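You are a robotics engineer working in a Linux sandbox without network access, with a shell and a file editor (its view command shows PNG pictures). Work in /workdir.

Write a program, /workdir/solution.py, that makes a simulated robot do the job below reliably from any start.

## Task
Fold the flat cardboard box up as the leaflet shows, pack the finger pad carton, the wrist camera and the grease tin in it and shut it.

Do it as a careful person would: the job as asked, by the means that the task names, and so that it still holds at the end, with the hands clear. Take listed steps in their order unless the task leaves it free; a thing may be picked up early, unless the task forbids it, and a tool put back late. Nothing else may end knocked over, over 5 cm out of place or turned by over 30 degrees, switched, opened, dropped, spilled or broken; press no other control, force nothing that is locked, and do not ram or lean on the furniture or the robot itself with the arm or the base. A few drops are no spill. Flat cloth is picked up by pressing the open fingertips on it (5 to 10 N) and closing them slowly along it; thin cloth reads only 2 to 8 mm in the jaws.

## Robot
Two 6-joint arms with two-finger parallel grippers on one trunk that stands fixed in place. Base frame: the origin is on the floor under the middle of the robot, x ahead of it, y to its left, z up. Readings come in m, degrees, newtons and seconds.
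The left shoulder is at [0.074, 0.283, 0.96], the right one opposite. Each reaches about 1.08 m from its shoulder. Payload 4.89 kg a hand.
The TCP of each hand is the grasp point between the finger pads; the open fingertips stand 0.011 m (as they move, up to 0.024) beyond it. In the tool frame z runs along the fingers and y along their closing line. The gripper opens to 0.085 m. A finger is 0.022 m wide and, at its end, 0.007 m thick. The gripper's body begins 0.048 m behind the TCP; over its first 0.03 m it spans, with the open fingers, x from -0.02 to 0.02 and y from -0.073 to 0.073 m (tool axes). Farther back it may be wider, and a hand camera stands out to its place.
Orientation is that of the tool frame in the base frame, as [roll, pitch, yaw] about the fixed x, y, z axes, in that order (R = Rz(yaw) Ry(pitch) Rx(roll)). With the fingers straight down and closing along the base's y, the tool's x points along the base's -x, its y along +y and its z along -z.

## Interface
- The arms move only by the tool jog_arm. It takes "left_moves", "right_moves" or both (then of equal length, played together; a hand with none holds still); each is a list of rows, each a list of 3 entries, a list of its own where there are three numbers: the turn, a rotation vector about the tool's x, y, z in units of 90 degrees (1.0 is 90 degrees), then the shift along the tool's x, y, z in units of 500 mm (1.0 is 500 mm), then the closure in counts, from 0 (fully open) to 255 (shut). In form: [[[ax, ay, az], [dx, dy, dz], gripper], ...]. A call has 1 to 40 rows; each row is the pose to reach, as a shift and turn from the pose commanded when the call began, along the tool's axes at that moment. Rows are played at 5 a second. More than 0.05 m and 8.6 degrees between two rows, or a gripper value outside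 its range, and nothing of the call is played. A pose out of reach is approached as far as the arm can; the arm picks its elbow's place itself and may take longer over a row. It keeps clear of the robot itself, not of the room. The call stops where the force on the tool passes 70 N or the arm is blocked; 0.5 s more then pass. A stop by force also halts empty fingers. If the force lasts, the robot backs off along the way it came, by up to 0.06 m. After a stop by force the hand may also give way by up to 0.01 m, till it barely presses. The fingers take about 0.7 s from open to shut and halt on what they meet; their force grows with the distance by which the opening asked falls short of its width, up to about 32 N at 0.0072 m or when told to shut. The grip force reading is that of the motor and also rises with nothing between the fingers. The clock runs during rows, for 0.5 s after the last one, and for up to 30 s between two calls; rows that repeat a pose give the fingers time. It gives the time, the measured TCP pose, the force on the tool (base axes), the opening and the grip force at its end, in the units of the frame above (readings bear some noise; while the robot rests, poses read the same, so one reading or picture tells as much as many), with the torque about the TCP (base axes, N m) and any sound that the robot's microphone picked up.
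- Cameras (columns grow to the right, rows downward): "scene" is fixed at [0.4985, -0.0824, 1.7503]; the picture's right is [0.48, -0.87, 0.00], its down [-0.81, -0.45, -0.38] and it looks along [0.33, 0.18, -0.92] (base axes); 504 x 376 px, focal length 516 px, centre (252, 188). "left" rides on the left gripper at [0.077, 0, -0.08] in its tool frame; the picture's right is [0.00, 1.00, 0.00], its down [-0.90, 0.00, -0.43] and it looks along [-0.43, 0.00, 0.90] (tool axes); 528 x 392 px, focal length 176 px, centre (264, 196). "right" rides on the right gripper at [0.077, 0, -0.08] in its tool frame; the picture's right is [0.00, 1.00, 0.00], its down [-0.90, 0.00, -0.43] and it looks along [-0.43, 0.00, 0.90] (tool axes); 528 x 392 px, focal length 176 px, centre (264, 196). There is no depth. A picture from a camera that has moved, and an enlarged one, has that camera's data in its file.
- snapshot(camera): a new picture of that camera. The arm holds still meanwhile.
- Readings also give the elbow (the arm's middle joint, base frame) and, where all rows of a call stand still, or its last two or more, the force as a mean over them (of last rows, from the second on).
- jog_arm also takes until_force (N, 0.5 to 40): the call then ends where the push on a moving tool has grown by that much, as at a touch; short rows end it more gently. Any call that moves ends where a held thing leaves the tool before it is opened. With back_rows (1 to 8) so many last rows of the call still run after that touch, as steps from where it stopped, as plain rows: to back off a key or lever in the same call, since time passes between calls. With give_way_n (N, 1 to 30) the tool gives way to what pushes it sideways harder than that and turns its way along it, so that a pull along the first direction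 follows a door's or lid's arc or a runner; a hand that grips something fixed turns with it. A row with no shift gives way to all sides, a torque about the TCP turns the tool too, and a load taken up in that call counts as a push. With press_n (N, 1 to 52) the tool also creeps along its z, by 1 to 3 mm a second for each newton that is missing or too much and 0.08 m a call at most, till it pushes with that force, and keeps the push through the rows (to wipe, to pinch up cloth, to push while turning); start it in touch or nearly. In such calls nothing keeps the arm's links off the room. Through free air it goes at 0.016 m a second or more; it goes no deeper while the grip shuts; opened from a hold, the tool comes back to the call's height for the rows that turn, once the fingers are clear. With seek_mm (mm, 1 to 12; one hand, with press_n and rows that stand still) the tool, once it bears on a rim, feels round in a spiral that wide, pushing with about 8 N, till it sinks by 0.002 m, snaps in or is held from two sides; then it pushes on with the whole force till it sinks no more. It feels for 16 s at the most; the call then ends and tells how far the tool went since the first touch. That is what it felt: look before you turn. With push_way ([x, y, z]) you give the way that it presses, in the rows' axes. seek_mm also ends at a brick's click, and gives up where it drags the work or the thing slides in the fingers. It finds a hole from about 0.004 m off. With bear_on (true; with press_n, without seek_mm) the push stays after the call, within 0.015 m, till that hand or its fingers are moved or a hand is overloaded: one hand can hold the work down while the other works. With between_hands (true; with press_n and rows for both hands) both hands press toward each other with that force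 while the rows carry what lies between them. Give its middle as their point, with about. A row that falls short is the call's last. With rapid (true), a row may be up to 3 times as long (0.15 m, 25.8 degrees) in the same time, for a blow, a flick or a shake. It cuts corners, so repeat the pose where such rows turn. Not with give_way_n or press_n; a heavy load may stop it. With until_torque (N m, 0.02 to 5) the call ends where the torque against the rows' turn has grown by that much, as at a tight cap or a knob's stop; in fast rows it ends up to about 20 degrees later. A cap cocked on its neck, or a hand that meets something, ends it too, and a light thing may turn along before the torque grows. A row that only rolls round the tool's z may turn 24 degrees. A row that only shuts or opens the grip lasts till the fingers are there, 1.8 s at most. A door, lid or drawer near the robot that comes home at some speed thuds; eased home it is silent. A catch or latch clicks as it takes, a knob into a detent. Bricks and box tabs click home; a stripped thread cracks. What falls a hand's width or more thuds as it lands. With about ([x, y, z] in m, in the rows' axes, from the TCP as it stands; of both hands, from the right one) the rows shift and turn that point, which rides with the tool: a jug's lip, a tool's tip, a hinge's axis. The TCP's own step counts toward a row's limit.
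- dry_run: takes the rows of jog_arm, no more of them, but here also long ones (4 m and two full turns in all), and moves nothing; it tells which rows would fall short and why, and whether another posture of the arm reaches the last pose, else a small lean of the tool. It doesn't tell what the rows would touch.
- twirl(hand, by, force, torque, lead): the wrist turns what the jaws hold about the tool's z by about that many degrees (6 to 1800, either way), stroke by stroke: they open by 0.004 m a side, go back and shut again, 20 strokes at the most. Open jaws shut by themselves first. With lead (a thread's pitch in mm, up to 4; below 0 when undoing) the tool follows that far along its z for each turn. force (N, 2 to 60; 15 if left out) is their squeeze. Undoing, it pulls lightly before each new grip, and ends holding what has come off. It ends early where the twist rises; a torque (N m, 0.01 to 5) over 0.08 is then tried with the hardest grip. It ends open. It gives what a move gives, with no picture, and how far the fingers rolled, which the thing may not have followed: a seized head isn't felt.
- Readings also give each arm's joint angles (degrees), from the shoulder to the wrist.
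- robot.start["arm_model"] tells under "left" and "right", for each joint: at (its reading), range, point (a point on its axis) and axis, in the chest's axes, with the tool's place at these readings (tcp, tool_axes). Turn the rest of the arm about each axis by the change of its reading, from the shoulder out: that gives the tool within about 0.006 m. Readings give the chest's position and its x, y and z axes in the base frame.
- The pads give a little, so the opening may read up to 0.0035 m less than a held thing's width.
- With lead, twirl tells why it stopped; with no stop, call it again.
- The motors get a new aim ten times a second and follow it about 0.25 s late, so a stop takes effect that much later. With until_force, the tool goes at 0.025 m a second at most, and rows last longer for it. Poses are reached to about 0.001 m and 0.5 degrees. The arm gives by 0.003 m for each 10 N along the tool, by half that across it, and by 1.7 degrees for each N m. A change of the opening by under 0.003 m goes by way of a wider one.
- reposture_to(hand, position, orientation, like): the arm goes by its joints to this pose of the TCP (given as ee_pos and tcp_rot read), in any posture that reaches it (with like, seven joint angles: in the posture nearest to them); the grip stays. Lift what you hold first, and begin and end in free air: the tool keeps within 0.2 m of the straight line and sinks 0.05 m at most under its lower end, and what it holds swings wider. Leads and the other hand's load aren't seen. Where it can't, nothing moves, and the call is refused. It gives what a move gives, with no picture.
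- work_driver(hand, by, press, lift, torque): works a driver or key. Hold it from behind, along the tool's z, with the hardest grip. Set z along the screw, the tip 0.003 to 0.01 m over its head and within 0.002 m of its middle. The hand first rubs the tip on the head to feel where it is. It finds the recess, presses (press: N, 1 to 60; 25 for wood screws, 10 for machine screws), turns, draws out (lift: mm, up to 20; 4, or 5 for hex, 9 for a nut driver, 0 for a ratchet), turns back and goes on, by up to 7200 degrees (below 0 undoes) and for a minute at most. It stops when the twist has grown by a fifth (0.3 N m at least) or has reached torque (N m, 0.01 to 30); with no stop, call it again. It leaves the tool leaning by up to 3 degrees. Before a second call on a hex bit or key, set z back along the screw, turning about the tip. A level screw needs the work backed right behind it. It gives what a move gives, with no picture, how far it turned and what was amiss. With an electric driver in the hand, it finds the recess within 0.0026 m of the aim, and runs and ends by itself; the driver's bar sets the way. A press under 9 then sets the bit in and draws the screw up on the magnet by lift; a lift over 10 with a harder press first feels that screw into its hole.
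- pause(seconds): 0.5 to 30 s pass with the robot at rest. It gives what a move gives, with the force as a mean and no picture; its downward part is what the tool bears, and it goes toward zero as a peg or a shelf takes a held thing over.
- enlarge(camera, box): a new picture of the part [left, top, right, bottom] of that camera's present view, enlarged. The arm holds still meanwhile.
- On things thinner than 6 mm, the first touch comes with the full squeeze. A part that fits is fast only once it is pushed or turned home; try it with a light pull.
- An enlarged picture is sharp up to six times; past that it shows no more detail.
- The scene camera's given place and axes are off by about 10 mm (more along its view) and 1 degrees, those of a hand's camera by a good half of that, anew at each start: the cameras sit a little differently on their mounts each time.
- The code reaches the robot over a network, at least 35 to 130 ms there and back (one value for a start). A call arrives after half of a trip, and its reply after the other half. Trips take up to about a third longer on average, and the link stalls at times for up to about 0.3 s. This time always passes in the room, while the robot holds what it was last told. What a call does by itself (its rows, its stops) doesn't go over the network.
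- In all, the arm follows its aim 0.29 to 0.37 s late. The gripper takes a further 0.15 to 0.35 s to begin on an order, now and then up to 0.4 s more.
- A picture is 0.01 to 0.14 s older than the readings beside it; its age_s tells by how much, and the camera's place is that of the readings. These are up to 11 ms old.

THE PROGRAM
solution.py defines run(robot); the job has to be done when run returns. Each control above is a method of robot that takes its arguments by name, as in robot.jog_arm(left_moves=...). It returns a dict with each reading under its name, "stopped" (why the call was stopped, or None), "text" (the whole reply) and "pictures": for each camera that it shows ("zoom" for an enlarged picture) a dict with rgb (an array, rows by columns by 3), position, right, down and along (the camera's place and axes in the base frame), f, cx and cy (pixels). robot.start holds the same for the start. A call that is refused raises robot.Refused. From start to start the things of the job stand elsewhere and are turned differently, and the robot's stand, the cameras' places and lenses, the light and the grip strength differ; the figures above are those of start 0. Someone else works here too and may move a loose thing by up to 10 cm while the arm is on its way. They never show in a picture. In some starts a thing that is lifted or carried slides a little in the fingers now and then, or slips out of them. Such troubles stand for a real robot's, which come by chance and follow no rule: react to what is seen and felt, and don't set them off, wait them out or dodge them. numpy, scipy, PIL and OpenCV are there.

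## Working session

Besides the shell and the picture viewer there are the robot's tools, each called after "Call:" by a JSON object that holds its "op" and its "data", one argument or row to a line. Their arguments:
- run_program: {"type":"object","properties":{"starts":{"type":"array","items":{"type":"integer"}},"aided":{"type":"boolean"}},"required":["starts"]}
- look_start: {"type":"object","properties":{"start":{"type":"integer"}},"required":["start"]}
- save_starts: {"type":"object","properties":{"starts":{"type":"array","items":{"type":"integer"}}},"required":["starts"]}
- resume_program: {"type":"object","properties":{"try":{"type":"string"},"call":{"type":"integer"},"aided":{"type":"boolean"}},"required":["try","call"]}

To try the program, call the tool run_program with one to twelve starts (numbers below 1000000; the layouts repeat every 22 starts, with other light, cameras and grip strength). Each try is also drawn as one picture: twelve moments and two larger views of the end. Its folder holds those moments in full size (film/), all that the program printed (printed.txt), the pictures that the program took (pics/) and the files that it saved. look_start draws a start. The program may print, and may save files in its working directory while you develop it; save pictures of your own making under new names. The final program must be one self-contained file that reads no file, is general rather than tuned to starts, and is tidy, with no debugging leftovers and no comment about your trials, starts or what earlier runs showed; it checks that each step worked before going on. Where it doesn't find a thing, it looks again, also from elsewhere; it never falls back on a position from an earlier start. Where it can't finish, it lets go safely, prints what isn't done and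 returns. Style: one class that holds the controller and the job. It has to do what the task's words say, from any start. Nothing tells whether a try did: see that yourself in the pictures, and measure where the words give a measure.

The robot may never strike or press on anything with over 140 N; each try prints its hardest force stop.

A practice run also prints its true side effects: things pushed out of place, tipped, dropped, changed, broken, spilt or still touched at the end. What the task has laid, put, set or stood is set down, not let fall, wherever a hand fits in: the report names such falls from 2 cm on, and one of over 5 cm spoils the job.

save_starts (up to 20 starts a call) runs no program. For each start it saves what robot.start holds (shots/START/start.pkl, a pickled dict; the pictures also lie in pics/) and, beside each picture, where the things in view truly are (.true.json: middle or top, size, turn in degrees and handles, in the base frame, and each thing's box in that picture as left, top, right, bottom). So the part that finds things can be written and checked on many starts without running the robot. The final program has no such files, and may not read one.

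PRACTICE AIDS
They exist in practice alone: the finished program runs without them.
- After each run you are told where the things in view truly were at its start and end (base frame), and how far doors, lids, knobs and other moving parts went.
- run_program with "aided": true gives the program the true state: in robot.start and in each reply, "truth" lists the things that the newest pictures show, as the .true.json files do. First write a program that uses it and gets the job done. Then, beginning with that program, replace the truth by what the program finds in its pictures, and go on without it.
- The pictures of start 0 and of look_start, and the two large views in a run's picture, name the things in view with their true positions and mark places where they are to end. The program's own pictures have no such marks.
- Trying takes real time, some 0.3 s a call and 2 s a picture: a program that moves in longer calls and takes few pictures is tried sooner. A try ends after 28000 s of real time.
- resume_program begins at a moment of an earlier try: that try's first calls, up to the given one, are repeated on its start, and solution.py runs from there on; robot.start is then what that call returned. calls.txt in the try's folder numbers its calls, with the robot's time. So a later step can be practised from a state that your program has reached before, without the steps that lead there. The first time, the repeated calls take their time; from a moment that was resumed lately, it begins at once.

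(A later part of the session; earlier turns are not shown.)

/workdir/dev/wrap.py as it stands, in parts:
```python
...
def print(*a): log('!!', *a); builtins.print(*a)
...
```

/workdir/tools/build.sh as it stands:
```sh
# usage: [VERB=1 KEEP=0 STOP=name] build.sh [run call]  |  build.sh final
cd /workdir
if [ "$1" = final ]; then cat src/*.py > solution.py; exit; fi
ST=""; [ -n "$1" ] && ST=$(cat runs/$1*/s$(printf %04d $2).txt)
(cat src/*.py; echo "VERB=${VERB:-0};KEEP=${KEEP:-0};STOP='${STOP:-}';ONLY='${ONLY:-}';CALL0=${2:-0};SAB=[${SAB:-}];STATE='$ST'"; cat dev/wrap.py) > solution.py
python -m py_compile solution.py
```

View /workdir/runs/042_start223/film.png

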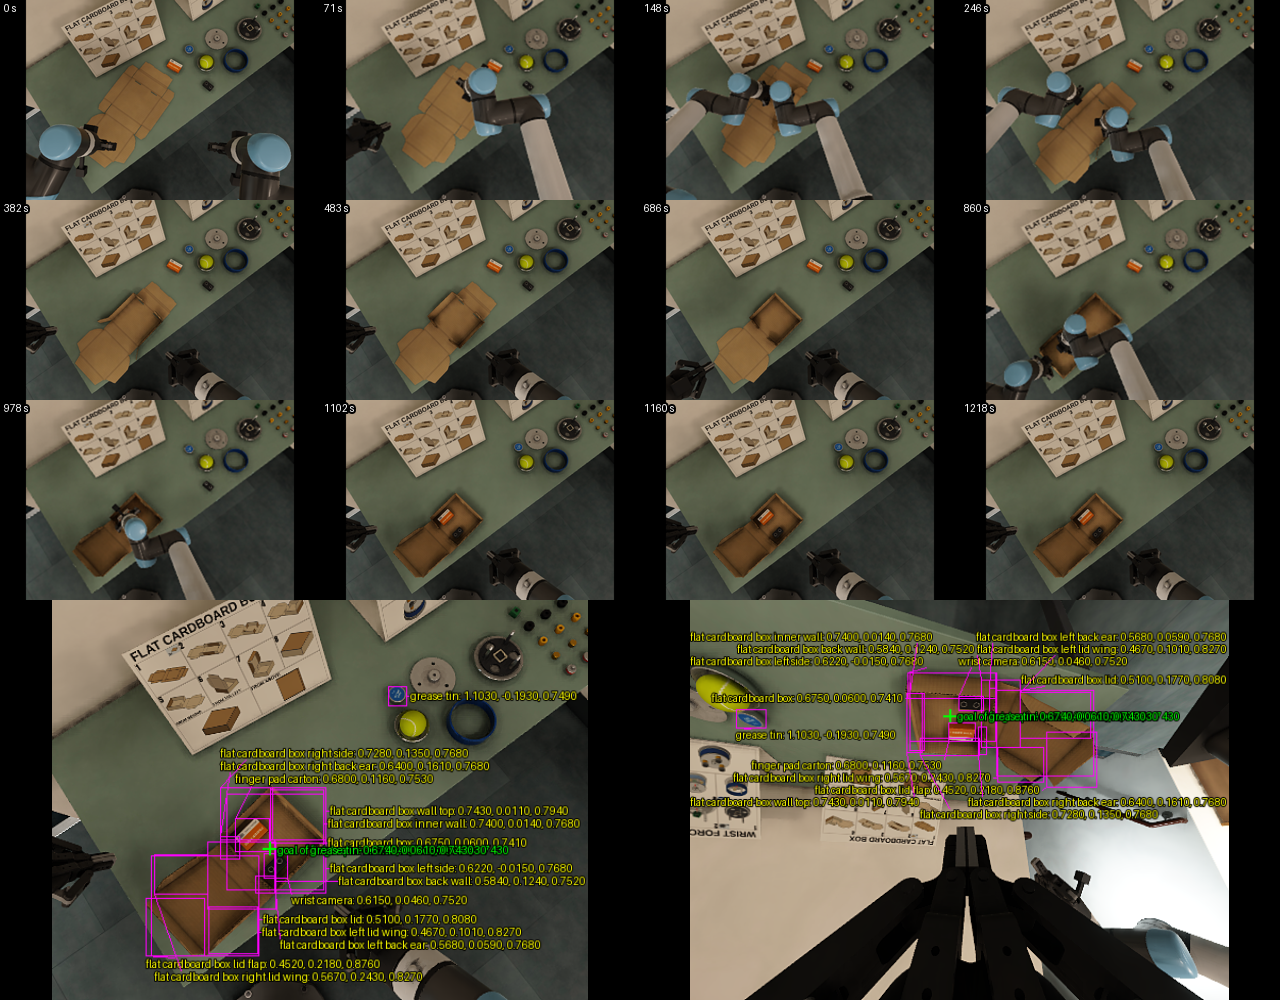

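View /workdir/runs/042_start224/film.png

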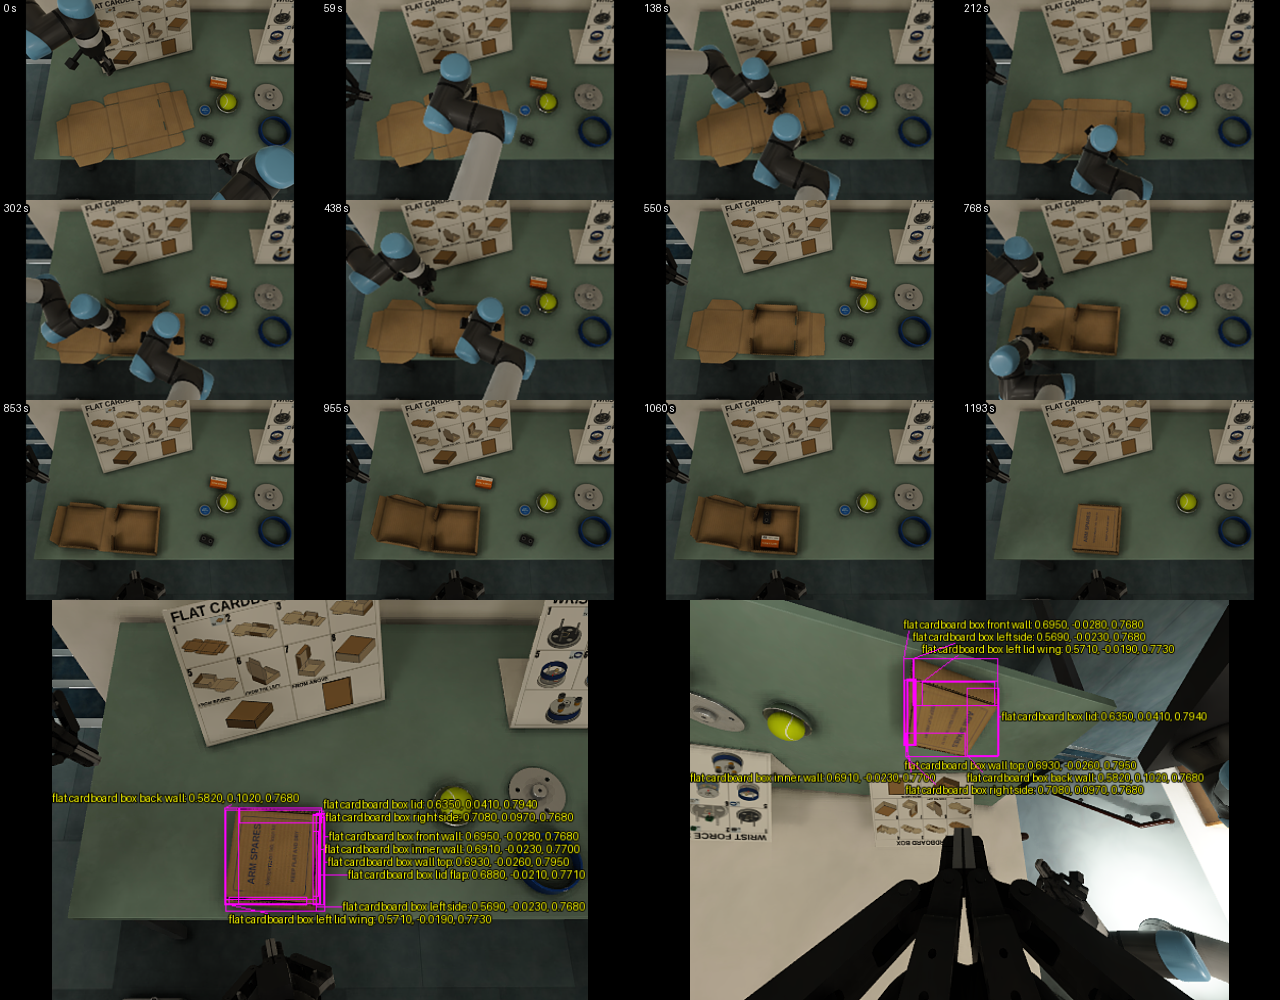

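```bash
cd /workdir && cp solution.py dev/solution_042.py && ls runs/042_start223 runs/042_start223/pics | head -30 && cat dev/wrap.py
```

```text
runs/042_start223:
calls.txt
film
film.png
pics
printed.txt
solution.py

runs/042_start223/pics:
000_left.json
000_left.png
000_right.json
000_right.png
000_scene.json
000_scene.png
001_scene.json
001_scene.png
002_left.json
002_left.png
003_right.json
003_right.png
007_scene.json
007_scene.png
008_left.json
008_left.png
009_right.json
009_right.png
011_left.json
011_left.png
014_left.json
[02:06] tidied long lines; run 040: full aided 117-127,129
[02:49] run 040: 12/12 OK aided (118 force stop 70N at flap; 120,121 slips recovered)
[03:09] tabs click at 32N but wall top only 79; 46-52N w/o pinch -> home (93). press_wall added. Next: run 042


# ---- development wrapper
import builtins, pickle, zlib, base64, time as _time, traceback
np.set_printoptions(precision=1, suppress=True, linewidth=200)
_log = open('log.txt', 'w')
def log(*a): builtins.print(*a, file=_log, flush=True)
def print(*a): log('!!', *a); builtins.print(*a)
def short(k): return k.replace('flat cardboard box', '').strip() or 'box'
AB = {'left side':'near side','right side':'far side','left front ear':'near front ear','right front ear':'far front ear','left back ear':'near back ear','right back ear':'far back ear','left lid wing':'near wing','right lid wing':'far wing','lid flap':'flap'}
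def ab(n): return ''.join(w[0] for w in n.split()) if ' ' in n else n
def true_place(T):
    P={'left side':(-.0915,0),'right side':(.0915,0),'back wall':(0,.0865),'front wall':(0,-.0865)}
    a=[(0,0)];b=[T['box']['centre'][:2]]
    for k,v in P.items():
        if k in T: a.append(v);b.append(T[k]['pivot'][:2])
    flat=lambda *n:all(k in T and abs(T[k]['now'])<1.5 for k in n)
    if flat('back wall','lid') and 'lid flap' in T: a.append((0,.3025));b.append(T['lid flap']['pivot'][:2])
    a=np.array(a)@[1,1j];b=np.array(b)@[1,1j];r=((b-b.mean())*np.conj(a-a.mean())).sum()
    r=r/abs(r) if len(a)>1 else np.exp(1j*np.radians(T['box']['yaw']));c=b.mean()-r*a.mean()
    return np.array([c.real,c.imag,np.degrees(np.angle(r))])
class Spy:
    def __init__(s, r): s.r=r;s.start=r.start;s.Refused=r.Refused;s.n=CALL0;s.T={};s.pics=0
    def __getattr__(s, k):
        def f(**a):
            r=getattr(s.r,k)(**a);s.n+=1
            if k=='snapshot':
                s.pics+=1
                for t in r.get('truth',[]): s.T[short(t['name'])]=t
            else:
                s.T={}
                odd=[l[:110] for l in r['text'].split('\n') if l and not l.startswith(('left_','right_','chest','time','stopped')) and 'allow a turn' not in l and 'stops so far' not in l]
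                if r['stopped'] and 'was asked' not in r['stopped']: odd.append(r['stopped'][11:70])
                if odd: log('   #%d'%s.n,odd)
            return r
        return f
class Dev(BoxPacker):
    shown={};sab=False;loud=False
    def err(s):
        T=s.robot.T
        if 'box' not in T: return ''
        e=s.place-true_place(T);e[2]=(e[2]+180)%360-180
        return np.append(e[:2]@lying(s.place)[:2,:2]*1e3,e[2])
    def truths(s):
        out=[]
        for k,t in s.robot.T.items():
            if 'now' in t and abs(t['now']-s.shown.get(k,0))>1.5:
                s.shown[k]=t['now'];n=AB.get(k,k);out.append('%s=%.0f(%.0f)'%(ab(n),t['now'],s.bends.get(n,0)))
        return ' '.join(out)
    def fit_box(s,*a,**k):
        r=super().fit_box(*a,**k);s.share=r[2]
        if KEEP and k.get('calibrate'): s.dump('cal',a[0])
        return r
    def dump(s,tag,views):
        pickle.dump(dict(views=[{k:(v[k].astype('u1') if k in('raw','clear') else v[k]) for k in('camera','raw','f','centre','given','clear')} for v in views],T=s.robot.T,place=s.place,bends=dict(s.bends),mounts=s.mounts,table=s.table),open('v%04d_%s.pkl'%(s.robot.n,tag),'wb'))
    def photograph(s,c):
        v=super().photograph(c);v['raw']=v['rgb'].round();return v
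    def overview(s,*a):
        v=super().overview(*a)
        if KEEP>1: s.dump('look',v)
        return v
    def drag(s,n):
        s.loud=True
        try: super().drag(n)
        finally: s.loud=False
    def move(s,h,w,step=.04,**o):
        r=super().move(h,w,step,**o)
        if (s.loud or r and o.get('until_force')==6) and o:
            M=s.tcp(h);log('   m#%d'%s.robot.n,h[0],(M[:3,3]+M[:3,2]*finger_reach(s.width[h]))*1e3,(w[-1][0]-M)[:3,3]*1e3,s.reading[h+'_ft_force'],s.reading[h+'_ft_torque'],'T' if r else '')
        return r
    def search_thing(s,v,n,m,span):
        p,q=super().search_thing(v,n,m,span);t=s.robot.T.get(n)
        if len(v)<3: log('  see %s %.2f'%(n[0],q),(p[:2]-m)*1e3,(p[:2]-t['centre'][:2])*1e3 if t else '')
        return p,q
    def plan_drop(s,h,l,sp,a,box): return super().plan_drop(h,l,sp,a,np.r_[box,[[1,1,1]]])
    def steps(s):
        st=super().steps()
        return [k for k in st if re.search(ONLY,k.name)]
    def look(s):
        p=s.place
        try: super().look()
        finally:
            d=(s.place-p)*[1e3,1e3,1]
            log('  look #%d %.2f'%(s.robot.n,s.share),'MOVED %s'%d if abs(d/[4,4,2]).max()>1 else '',s.err(),s.truths(),'ASTRAY' if s.astray else '')
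    def look_closely(s):
        p=s.place
        try: super().look_closely()
        finally: log('  close %.2f'%s.share,s.err(),'moved',(s.place-p)*[1e3,1e3,1])
    def survey(s):
        super().survey();s.sab=any(np.linalg.norm(s.place[:2]-p)<.008 for p in SAB);log('survey %.2f'%s.share,s.err(),s.place*[1e3,1e3,1],{k:v is not None for k,v in s.things.items()} if any(v is None for v in s.things.values()) else '')
    def hold(s,h,w,f): super().hold(h,w,f);VERB and log('  hold',h,s.force(h))
    def follow(s,h,w,step=.01,**o):
        r=super().follow(h,w,step,**o)
        if VERB>1 or VERB and np.linalg.norm(s.force(h))>3:
            M=np.linalg.inv(lying(s.place))@s.tcp(h);log('   f#%d'%s.robot.n,h[0],(M[:3,3]+M[:3,2]*finger_reach(s.width[h]))*1e3,s.force(h),'T' if r else '')
        return r
    def slide(s,h,n,w,t):
        log('  slide',h,n and n[0],(t[-1]-t[0])*[1e3,1e3,1]);super().slide(h,n,w,t)
    def plan_carry(s,n):
        r=super().plan_carry(n)
        if r is None: log('  drag');return r
        t=s.robot.T.get(n)
        log('  carry',r[0],'lean %d span %d'%(np.degrees(np.arccos(-r.grasp[2,2])),r.load.span*1e3),r.drop[:2,3]*1e3,t and (s.things[n]-[*t['centre'][:2],t['yaw']])*[1e3,1e3,1]);return r
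    def note_packed(s,n):
        r=super().note_packed(n);log('  packed',r and np.ravel(s.packed[n])*1e3);return r
    def seat_tabs(s,h,p):
        if s.sab and s.tries['rolling the front wall']==1: raise RuntimeError('SABOTAGE')
        super().seat_tabs(h,p)
    def press(s,h,f,*a):
        super().press(h,f,*a)
        if f>45: log('  pressed %d z %.1f'%(f,(s.tcp(h)[2,3]+s.tcp(h)[2,2]*finger_reach(0)-TABLE)*1e3),s.force(h))
    def rate(s,w,p):
        r=super().rate(w,p);s.rated=r[0][0] if len(p) else 0;return r
    def make_room(s,steps):
        a=super().make_room(steps);log('  way',a.args[0],'%.0f'%(s.rated*1e3));return a
    def attempt(s,steps):
        if steps[0][0]==STOP: raise KeyboardInterrupt
        log('%s #%d t=%.0f'%(steps[0][0],s.robot.n,s.reading['time']))
        st={k:getattr(s,k) for k in('mounts','place','bends','things','packed','table','easel','ball','clutter','width','tries')}
        open('s%04d.txt'%s.robot.n,'wb').write(base64.b64encode(zlib.compress(pickle.dumps(st))))
        super().attempt(steps)
class Resumed(Dev):
    def survey(s):
        s.st=pickle.loads(zlib.decompress(base64.b64decode(STATE)));s.__dict__.update(s.st);s.map_room();s.astray=[]
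def run(robot):
    t=_time.time();b=(Resumed if STATE else Dev)(Spy(robot))
    try: b.run()
    except KeyboardInterrupt: pass
    except Exception: log(traceback.format_exc());raise
    finally: log('end calls %d pics %d time %.0f real %.0f cpu %.0f mem %d'%(b.robot.n,b.robot.pics,b.reading['time'],_time.time()-t,_time.process_time(),__import__('resource').getrusage(0).ru_maxrss/1e3))
```

```bash
cd /workdir; head -c 1500 runs/042_start224/calls.txt; echo; grep -n "press_n" runs/042_start224/calls.txt | cut -c1-220 | head -40; cat tools/replan.py | head -60; cat tools/pv.py; cat tools/exp.sh
```

```text
1 0.1 s snapshot
2 0.2 s snapshot
3 0.3 s snapshot
4 16.5 s jog_arm
5 21.3 s jog_arm
6 21.4 s snapshot
7 21.5 s snapshot
8 21.6 s snapshot
9 26.6 s jog_arm
10 26.6 s snapshot
11 31.0 s jog_arm
12 31.1 s snapshot
13 34.9 s jog_arm
14 35.0 s snapshot
15 43.8 s jog_arm
16 43.8 s snapshot
17 51.0 s jog_arm
18 54.2 s jog_arm
19 54.3 s snapshot
20 58.8 s jog_arm
21 58.9 s snapshot
22 62.9 s jog_arm
23 62.9 s snapshot
24 71.7 s jog_arm
25 71.8 s snapshot
26 76.0 s jog_arm
27 108.0 s jog_arm
28 109.3 s jog_arm
29 110.2 s jog_arm
30 110.3 s snapshot
31 110.4 s snapshot
32 113.1 s jog_arm
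33 114.7 s jog_arm
34 116.9 s jog_arm
35 119.0 s jog_arm
36 122.3 s jog_arm
37 124.0 s jog_arm
38 125.0 s jog_arm
39 125.0 s snapshot
40 125.2 s snapshot
41 127.6 s jog_arm
42 129.8 s jog_arm
43 131.5 s jog_arm
44 137.9 s jog_arm
45 139.7 s jog_arm
46 148.4 s jog_arm
47 152.4 s jog_arm
48 153.5 s jog_arm
49 155.3 s jog_arm
50 158.8 s jog_arm
51 162.0 s jog_arm
52 162.1 s snapshot
53 162.2 s snapshot
54 162.3 s snapshot
55 178.0 s jog_arm
56 179.4 s jog_arm
57 180.3 s jog_arm
58 180.4 s snapshot
59 180.5 s snapshot
60 184.1 s jog_arm
61 186.7 s jog_arm
62 189.0 s jog_arm
63 191.0 s jog_arm
64 192.5 s jog_arm
65 196.3 s jog_arm
66 199.6 s jog_arm
67 199.6 s snapshot
68 199.7 s snapshot
69 199.9 s snapshot
70 206.3 s jog_arm
71 207.6 s jog_arm
72 208.6 s jog_arm
73 208.6 s snapshot
74 208.7 s snapshot
75 211.5 s jog_arm
76 213.4 s jog_arm
77 215.6 s jog_arm
78 217.8 s jog_arm
79 221.8 s jog_arm
80 223.6 
"replan.py run call [n]: kinematic run from a saved state, telling why routes fail"
import sys;sys.path.insert(0,'/workdir/tools')
from fake import *
from st import state
class R(Fake):
    def survey(s):
        s.__dict__.update(state(s.file));s.tries.clear();s.map_room();s.look()
    def route(s,h,a,g,w=0.,*x,**k):
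        r=super().route(h,a,g,w,*x,**k)
        if r is None and sys._getframe(1).f_code.co_name=='travel':
            for n,p in (('start',a),('goal',g),('over',S.pose(S.Z*(S.TABLE+.13-g[2,3]))@g)):
                m,balls=s.margin(h,p,w);box=S.carry(S.lying(s.place),S.panel_points(s.bends,.03))
                print(n,p[:3,3],p[:3,0],p[:3,2],'m %.0f other %.0f box %.0f'%(m*1e3,1e3*S.gap(*balls,*s.body(S.OTHER[h])),1e3*S.gap(*balls,box,np.full(len(box),.015))))
            print('other',s.aim[S.OTHER[h]][:3].T[[3,0,2]].ravel())
        return r
def go(run,call):
    r=Still(17);r.Refused=KeyboardInterrupt;b=R(r);b.log=[];b.start_n=17;b.n=0;b.worst=np.ones(2);b.file='runs/%s/s%04d.txt'%(run,int(call))
    S.print=lambda m:b.log.append('<'+m.split(': ')[1][:40]+'>') if 'is folded' not in m else None
    b.run();print(run,call,' '.join(b.log),flush=True)
if __name__=='__main__':
    for a in sys.argv[1:]: go(*a.split(':'))
"views from a run's pictures: pv.mk(run, statecall) -> b ; pv.view(b, run, '511_right')"
import sys;sys.path.insert(0,'/workdir/tools')
from st import *
S=load();np.set_printoptions(precision=2,suppress=True,linewidth=200)
class Pic:
    def __init__(s): s.start=Still(0).start
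    def snapshot(s,camera): return {'pictures':{camera:s.p}}
def mk(run,call):
    b=S.BoxPacker(Pic());b.__dict__.update(state('/workdir/runs/%s/s%04d.txt'%(run,call)));b.map_room();return b
def view(b,run,name,width=S.WIDE):
    f='/workdir/runs/%s/pics/%s'%(run,name);p=json.load(open(f+'.json'));p['rgb']=cv2.imread(f+'.png')[...,::-1];b.robot.p=p;c=name.split('_')[1]
    far=S.pose(np.array([0.3,0.9,1.3]),S.tool(-S.X));bodies={h:far for h in S.HANDS}
    if c!='scene':
        Rc=np.column_stack([p[k] for k in('right','down','along')]);Rt=np.column_stack([(0,1,0),(-.9026,0,-.4305),(-.4305,0,.9026)]);R=Rc@Rt.T
        bodies[c]=S.pose(np.array(p['position'])-R@(.077,0,-.08),R)
    b.body=lambda h:S.arm_body(h,bodies[h],width)[:2]
    return b.photograph(c)
def pics(run):
    "call number -> picture name"
    c=[int(l.split()[0]) for l in open('/workdir/runs/%s/calls.txt'%run) if 'snapshot' in l]
    p=sorted((f[:-4] for f in os.listdir('/workdir/runs/%s/pics'%run) if f.endswith('png') and not f.startswith('000')),key=lambda f:int(f.split('_')[0]))
    return dict(zip(c,p))
# usage: exp.sh run statecall file   (experiment(s) in file; state of that step's start)
cd /workdir; VERB=${VERB:-2} sh tools/build.sh $1 $2; cat $3 >> solution.py
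cat >> solution.py <<'F'
def peek(s,tag=''):
    for h in HANDS: s.robot.snapshot(camera=h)
    T=s.robot.T;B=np.linalg.inv(lying(s.place))
    o=' '.join('%s=%.1f'%(ab(AB.get(k,k)),t['now']) for k,t in T.items() if 'now' in t and (not SHOW or any(w in k for w in SHOW)))
    log(tag,o,'err',s.err(),'z %.1f'%(T['box']['centre'][2]*1e3-740) if 'box' in T else '')
    for h in HANDS:
        M=B@s.tcp(h);log('    ',h[0],(M[:3,3]+M[:3,2]*finger_reach(s.reading[h+'_opening']))*1e3,s.force(h),'open %.1f grip %.0f'%(s.reading[h+'_opening']*1e3,s.reading[h+'_grip_force']))
def run(robot):
    b=Resumed(Spy(robot));b.survey();b.width={h:b.reading[h+'_opening'] for h in HANDS}
    try: experiment(b)
    except Exception: log(traceback.format_exc())
F
python -m py_compile solution.py
```

```bash
cd /workdir && cat > tools/dur.py <<'E'
import sys
for run in sys.argv[3:]:
    L=[l.split() for l in open('/workdir/runs/%s/calls.txt'%run)];p=0;o=[]
    for l in L:
        t=float(l[1])
        if float(sys.argv[1])<t<float(sys.argv[2]): o.append('%s:%s'%(l[0],'S' if l[3]=='snapshot' else '%.1f'%(t-p)))
        p=t
    print(run,' '.join(o))
E
python tools/dur.py 555 720 042_start224 042_start233 042_start241; ls runs/041*/ ; cat runs/041*/log.txt | head -70; ls dev
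```

```text
042_start224 238:6.8 239:1.3 240:1.0 241:S 242:S 243:2.9 244:1.8 245:2.1 246:2.2 247:3.2 248:1.7 249:0.9 250:S 251:S 252:2.6 253:2.3 254:1.7 255:6.4 256:4.1 257:3.6 258:2.1 259:0.9 260:S 261:S 262:9.8 263:6.9 264:2.1 265:1.4 266:2.1 267:2.3 268:2.1 269:2.3 270:2.7 271:1.5 272:3.6 273:1.3 274:0.9 275:1.4 276:2.7 277:3.2 278:0.9 279:2.2 280:1.3 281:1.8 282:2.7 283:1.6 284:0.9 285:1.6 286:3.3 287:3.9 288:S 289:S 290:S 291:7.5 292:1.3 293:1.0 294:S 295:S 296:3.0 297:1.4 298:2.2 299:2.1 300:3.0 301:1.7 302:0.9 303:S 304:S 305:2.4 306:2.1 307:1.2 308:1.8 309:6.3 310:1.8 311:8.8 312:3.9 313:1.4
042_start233 235:3.6 236:7.5 237:S 238:S 239:S 240:7.0 241:1.4 242:1.9 243:S 244:S 245:2.8 246:2.0 247:2.2 248:2.2 249:3.0 250:1.8 251:1.0 252:S 253:S 254:2.8 255:2.4 256:1.8 257:6.4 258:4.0 259:3.6 260:2.1 261:1.0 262:S 263:S 264:9.8 265:7.7 266:2.2 267:2.0 268:2.0 269:1.6 270:2.4 271:1.0 272:1.4 273:1.7 274:2.0 275:2.3 276:3.5 277:1.4 278:1.0 279:1.4 280:2.6 281:2.2 282:2.2 283:1.3 284:1.8 285:2.0 286:2.1 287:2.2 288:1.6 289:1.4 290:1.6 291:3.2 292:4.0 293:S 294:S 295:S 296:6.7 297:1.4 298:1.0 299:S 300:S 301:2.8 302:1.7 303:2.2 304:2.2 305:3.9 306:1.8 307:1.0 308:S 309:S 310:2.6 311:2.2 312:1.7
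042_start241 232:1.6 233:3.7 234:2.0 235:S 236:S 237:S 238:7.3 239:1.3 240:1.0 241:S 242:S 243:3.1 244:1.9 245:2.1 246:2.2 247:4.0 248:1.8 249:0.9 250:S 251:S 252:2.7 253:2.3 254:1.1 255:1.8 256:6.3 257:4.0 258:3.6 259:2.1 260:0.9 261:S 262:S 263:9.8 264:7.7 265:2.3 266:2.1 267:2.0 268:1.3 269:2.0 270:2.6 271:2.7 272:2.2 273:3.6 274:1.3 275:1.0 276:1.3 277:2.6 278:2.2 279:1.3 280:1.5 281:1.3 282:1.8 283:2.3 284:2.1 285:2.2 286:2.3 287:1.2 288:1.5 289:3.4 290:4.4 291:S 292:S 293:S 294:8.2 295:1.3 296:0.9 297:S 298:S 299:2.8 300:1.6 301:2.2 302:2.1 303:2.9 304:1.8 305:0.9 306:S 307:S 308:2.5 309:2.4 310:1.8
calls.txt
film
film.png
log.txt
pics
printed.txt
solution.py
clicked [80.5, 99.8, 89.6] [-2.5  5.6 30.5] [ 0.7 -2.6 -0.3] open 10.1 3
46 [91.2, 89.3, 89.7] [-3.4  8.3 44.9] [ 2.  -3.7  0.2] open 11.1 4
opened [95.0, 85.4, 89.5] [-4.9  2.7 45.9] [ 0.  -0.1 -0.7] open 30.3 0
A [93.6, 85.7, 89.5] [-0.2  0.4 -0.2] [-0.5  0.4 -0.6] open 30.3 0
50 [95.1, 85.3, 89.5] [-5.3  2.9 51.8] [-0.3  0.1 -0.7] open 30.3 0
B [95.0, 85.4, 89.5] [-0.5  0.1 -0.4] [-0.2  0.4  0.6] open 30.3 0
pinch [94.8, 85.7, 89.6] [ 0.4  1.1 -0.2] [ 0.5 -0.5 -0.8] open 9.7 22
46 [95.0, 85.5, 89.6] [-4.1  9.1 47.6] [ 2.1 -2.9  0.7] open 9.7 22
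up [94.6, 85.9, 89.6] [-0.2  0.8  0.9] [-0.3 -0.1  0. ] open 9.7 22
C [93.3, 86.0, 89.5] [-0.3  0.3 -0.1] [0.1 0.  0.3] open 30.3 0
D [93.6, 85.6, 89.5] [0.4 0.2 0. ] [-0.1  0.  -0.5] open 29.5 0
hard [93.4, 87.1, 89.5] [-0.  -1.   0.2] [-0.5 -0.6  0.3] open 9.6 32
52 [94.0, 86.6, 89.7] [-4.9  8.9 51. ] [ 3.6 -2.4  0. ] open 9.6 32
opened [94.0, 86.5, 89.5] [-5.8 -1.2 49.7] [ 0.2  1.1 -0.2] open 30.7 0
E [92.7, 86.5, 89.5] [-0.1  0.   0.5] [-0.2 -0.  -0.6] open 30.7 0
later [92.7, 86.5, 89.5] [-0.1  0.   0.5] [-0.2 -0.  -0.6] open 30.7 0
base.py
e1.py
e10.py
e11.py
e12.py
e13.py
e2.py
e20.py
e3.py
e4.py
e5.py
e6.py
e7.py
e8.py
e9.py
ops.py
sol_e12.py
solution_042.py
wrap.py
x.py
```

```bash
cd /workdir && cat tools/fake.py tools/st.py | cut -c1-260; ls tools shots; nproc; free -g
```

```text
"kinematic dry run of the whole job on a saved start: checks the planner"
import sys;sys.path.insert(0,'/workdir/tools')
from off import *
from scipy.spatial.transform import Rotation as Rot
S=load();np.set_printoptions(precision=3,suppress=True,linewidth=200)
class Fake(S.BoxPacker):
    def move(s,h,wps,step=.04,**o):
        last=s.aim[h];P=[]
        for f,w in wps: P+=S.glide(last,f,max(step,.02));last=f
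        m,balls=s.margin(h,np.array(P),s.width[h]);g=S.gap(*balls,*s.body(S.OTHER[h])).min()
        s.worst=np.minimum(s.worst,[m.min(),g])
        s.aim[h],s.width[h]=wps[-1];s.astray=[h]+[o for o in s.astray if o!=h];r=s.reading=dict(s.reading)
        r[h+'_ee_pos']=last[:3,3];r[h+'_tcp_rot']=Rot.from_matrix(last[:3,:3]).as_euler('xyz',degrees=True);r[h+'_opening']=wps[-1][1];r[h+'_grip_force']=20
        s.heard+='click click'*('press_n' in o);s.n+=1
        return sys._getframe(2).f_code.co_name in('touch','press_wall') or o.get('until_force')==2
    def force(s,h): return s.push
    def lift_edge(s,h,e,n,a): s.push=10*e.outward;super().lift_edge(h,e,n,a)
    def fold_ear(s,h,o,p,n): super().fold_ear(h,o,p,n);s.bends[n.split()[0]+' side']=72
    def rate(s,w,p):
        r=super().rate(w,p);s.rated=r[0][0] if len(p) else 0;return r
    def look(s,changed=()):
        for h in s.astray: s.lift_clear(h)
        for h in s.astray*2: s.stand_back(h)
        if s.astray: s.log.append('NOSTAND%s'%s.astray)
        s.map_room()
    def look_closely(s): pass
    def check_held(s,*a): pass
    def plan_drag(s,n):
        r=s.dp=super().plan_drag(n);s.log.append('(%s %d %s)'%(r[0][0],np.degrees(np.arccos(-r[1][2,2])),(r[2]*1e3).round()));return r
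    def drag(s,n): super().drag(n);s.things[n]=s.things[n]+.3*s.dp[2]
    def set_down(s,h,n,f): super().set_down(h,n,f);g=f@np.linalg.inv(s.cp.grasp);s.things[n]=np.array([*g[:2,3],np.degrees(np.arctan2(g[1,0],g[0,0]))])
    def photograph(s,c): return None if s.room is not None else super().photograph(c)
    def search_thing(s,v,n,m,span):
        if v[0] is not None: return super().search_thing(v,n,m,span)
        return (s.things[n].copy() if s.things[n] is not None else np.append(m,0)),1
    def survey(s):
        f='/tmp/sv%d.pkl'%s.start_n
        if not os.path.exists(f): s.map_all(s.find_blank());pickle.dump({k:getattr(s,k) for k in('place','things','table','easel','ball','clutter')},open(f,'wb'))
        s.__dict__.update(pickle.load(open(f,'rb')))
        for n,p in s.things.items():
            if p is None: t=truth(s.start_n)[n];p=s.things[n]=np.array([*t['centre'][:2],t['yaw']])
            s.clutter[np.linalg.norm(S.GRID[...,:2]-p[:2],axis=-1)<S.THINGS[n][0][0]/2+.025]=0
        s.map_room();s.look()
    def slide(s,h,n,w,t): s.log.append('[slide %s%s %s]'%(h[0],n and n[0],((t[-1]-t[0])*[100,100,1]).round().astype(int)));super().slide(h,n,w,t)
    def plan_carry(s,n):
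        r=s.cp=super().plan_carry(n)
        if r is None: s.log.append('DRAG');return r
        s.log.append('(%s %d %d %s)'%(r[0][0],np.degrees(np.arccos(-r.grasp[2,2])),r.load.span*1e3,(r.drop[:2,3]*1e3).round().astype(int)));return r
    def make_room(s,steps):
        a=super().make_room(steps);s.log.append(''.join(w[0] for w in steps[0][0].split() if w!='the')+':'+a.args[0][0]+'%d'%(s.rated*1e3));return a
    def attempt(s,steps):
        s.worst=np.ones(2)
        if s.tries[steps[0].name]>3: raise RuntimeError('x: enough')
        super().attempt(steps)
        if s.worst[0]<-.004 or s.worst[1]<-.004: s.log.append('!%s'%(s.worst*1e3).round())
if __name__=='__main__':
  for n in map(int,sys.argv[1:]):
    r=Still(n);r.Refused=KeyboardInterrupt;b=Fake(r);b.log=[];b.start_n=n;b.n=0;b.worst=np.ones(2);t=time.time()
    S.print=lambda m:b.log.append('<'+m.split(': ')[1][:40]+'>') if 'is folded' not in m else None
    b.run();print(n,' '.join(b.log),b.n,'%ds'%(time.time()-t),flush=True)
"draws the saved states of a run: st.py run [calls...]"
import sys,zlib,base64;sys.path.insert(0,'/workdir/tools')
from off import *
def state(f): return pickle.loads(zlib.decompress(base64.b64decode(open(f).read())))
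def draw(S,b,label):
    im=np.zeros(S.GRID.shape,'u1');im[S.inset(b.table,S.GRID)>0]=(0,90,0);im[...,2]=np.where(b.easel>0,80+b.easel*600,0)
    im[b.cells(S.carry(S.lying(b.place),S.panel_points(b.bends,.004)))]=(150,120,80);im[b.clutter>0]=0;im[...,0]=np.where(b.clutter>0,np.minimum(120+b.clutter*1400,255),im[...,0])
    for p in b.things.values():
        if p is not None: cv2.circle(im,tuple(int(k) for k in b.cells(p)[::-1]),1,(255,255,255),-1)
    im=np.ascontiguousarray(im[270:30:-1,370:90:-1]);cv2.putText(im,label,(5,16),0,.5,(255,255,255),1);return im
def save(ims,cols=4):
    while len(ims)%cols: ims.append(ims[0]*0)
    cv2.imwrite('/tmp/a.png',np.vstack([np.hstack(ims[i:i+cols]) for i in range(0,len(ims),cols)])[...,::-1])
if __name__=='__main__':
    S=load();ims=[]
    for f in sorted(glob.glob('/workdir/runs/%s*/s0*.txt'%sys.argv[1])):
        if sys.argv[2:] and str(int(f[-8:-4])) not in sys.argv[2:]: continue
        b=S.BoxPacker(Still(17));b.__dict__.update(state(f));ims.append(draw(S,b,f[-8:-4]))
    save(ims)
shots:
0
1
10
11
12
13
14
15
16
17
18
19
2
20
21
3
4
5
6
7
8
9

tools:
build.sh
dur.py
ed.py
exp.sh
fake.py
fs.sh
kin.py
lay.py
lb.sh
lg.sh
mont.py
off.py
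pv.py
replan.py
st.py
top.py
v.py
vt.py
2
               total        used        free      shared  buff/cache   available
Mem:               3           0           3           0           0           3
Swap:              0           0           0
```

```bash
cd /workdir && grep -h "see \|drag\|!!" runs/03[6-9]*_start4[68]/log.txt | head -40; ls runs | tail -60 | tr '\n' ' '
```

```text
  see f 0.85 [ 2.3 -0.8] [1.3 1.8]
  see f 1.00 [ 4.5 -1.5] [ 1.8 -0.8]
  drag
  see w -0.26 [59.3 44.2] [ -5.7 -29.4]
!! packing the wrist camera: the wrist camera is not where it was
  drag
!! packing the wrist camera: no hand can get at the wrist camera
  drag
!! packing the wrist camera: no hand can get at the wrist camera
  drag
!! packing the wrist camera: no hand can get at the wrist camera
  drag
!! packing the wrist camera: no hand can get at the wrist camera
  drag
!! packing the wrist camera: no hand can get at the wrist camera
!! Stopped: packing the wrist camera fails again and again. Not done: packing the wrist camera, packing the grease tin
  drag
  see f 0.20 [ 59.3 -40.5] [-26.1   3.2]
!! packing the finger pad carton: the finger pad carton is not where it was
  drag
!! packing the finger pad carton: no hand can get at the finger pad carton
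  drag
!! packing the finger pad carton: no hand can get at the finger pad carton
  drag
!! packing the finger pad carton: no hand can get at the finger pad carton
  drag
!! packing the finger pad carton: no hand can get at the finger pad carton
  drag
!! packing the finger pad carton: no hand can get at the finger pad carton
!! Stopped: packing the finger pad carton fails again and again. Not done: packing the finger pad carton, packing the wrist camera, packing the grease tin
028_start17 029_start17 030_start17 031_start17 032_start0 032_start13 032_start4 033_start15 033_start18 033_start20 033_start21 033_start3 033_start7 034_start20 035_start25 035_start40 035_start42 035_start43 037_start40 037_start46 037_start47 037_start48 037_start52 037_start64 038_start47 039_start43 039_start44 039_start45 039_start47 039_start49 039_start50 039_start62 039_start64 039_start68 039_start70 040_start117 040_start118 040_start119 040_start120 040_start121 040_start122 040_start123 040_start124 040_start125 040_start126 040_start127 040_start129 041_start117 042_start220 042_start221 042_start222 042_start223 042_start224 042_start225 042_start226 042_start231 042_start233 042_start238 042_start240 042_start241 
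```

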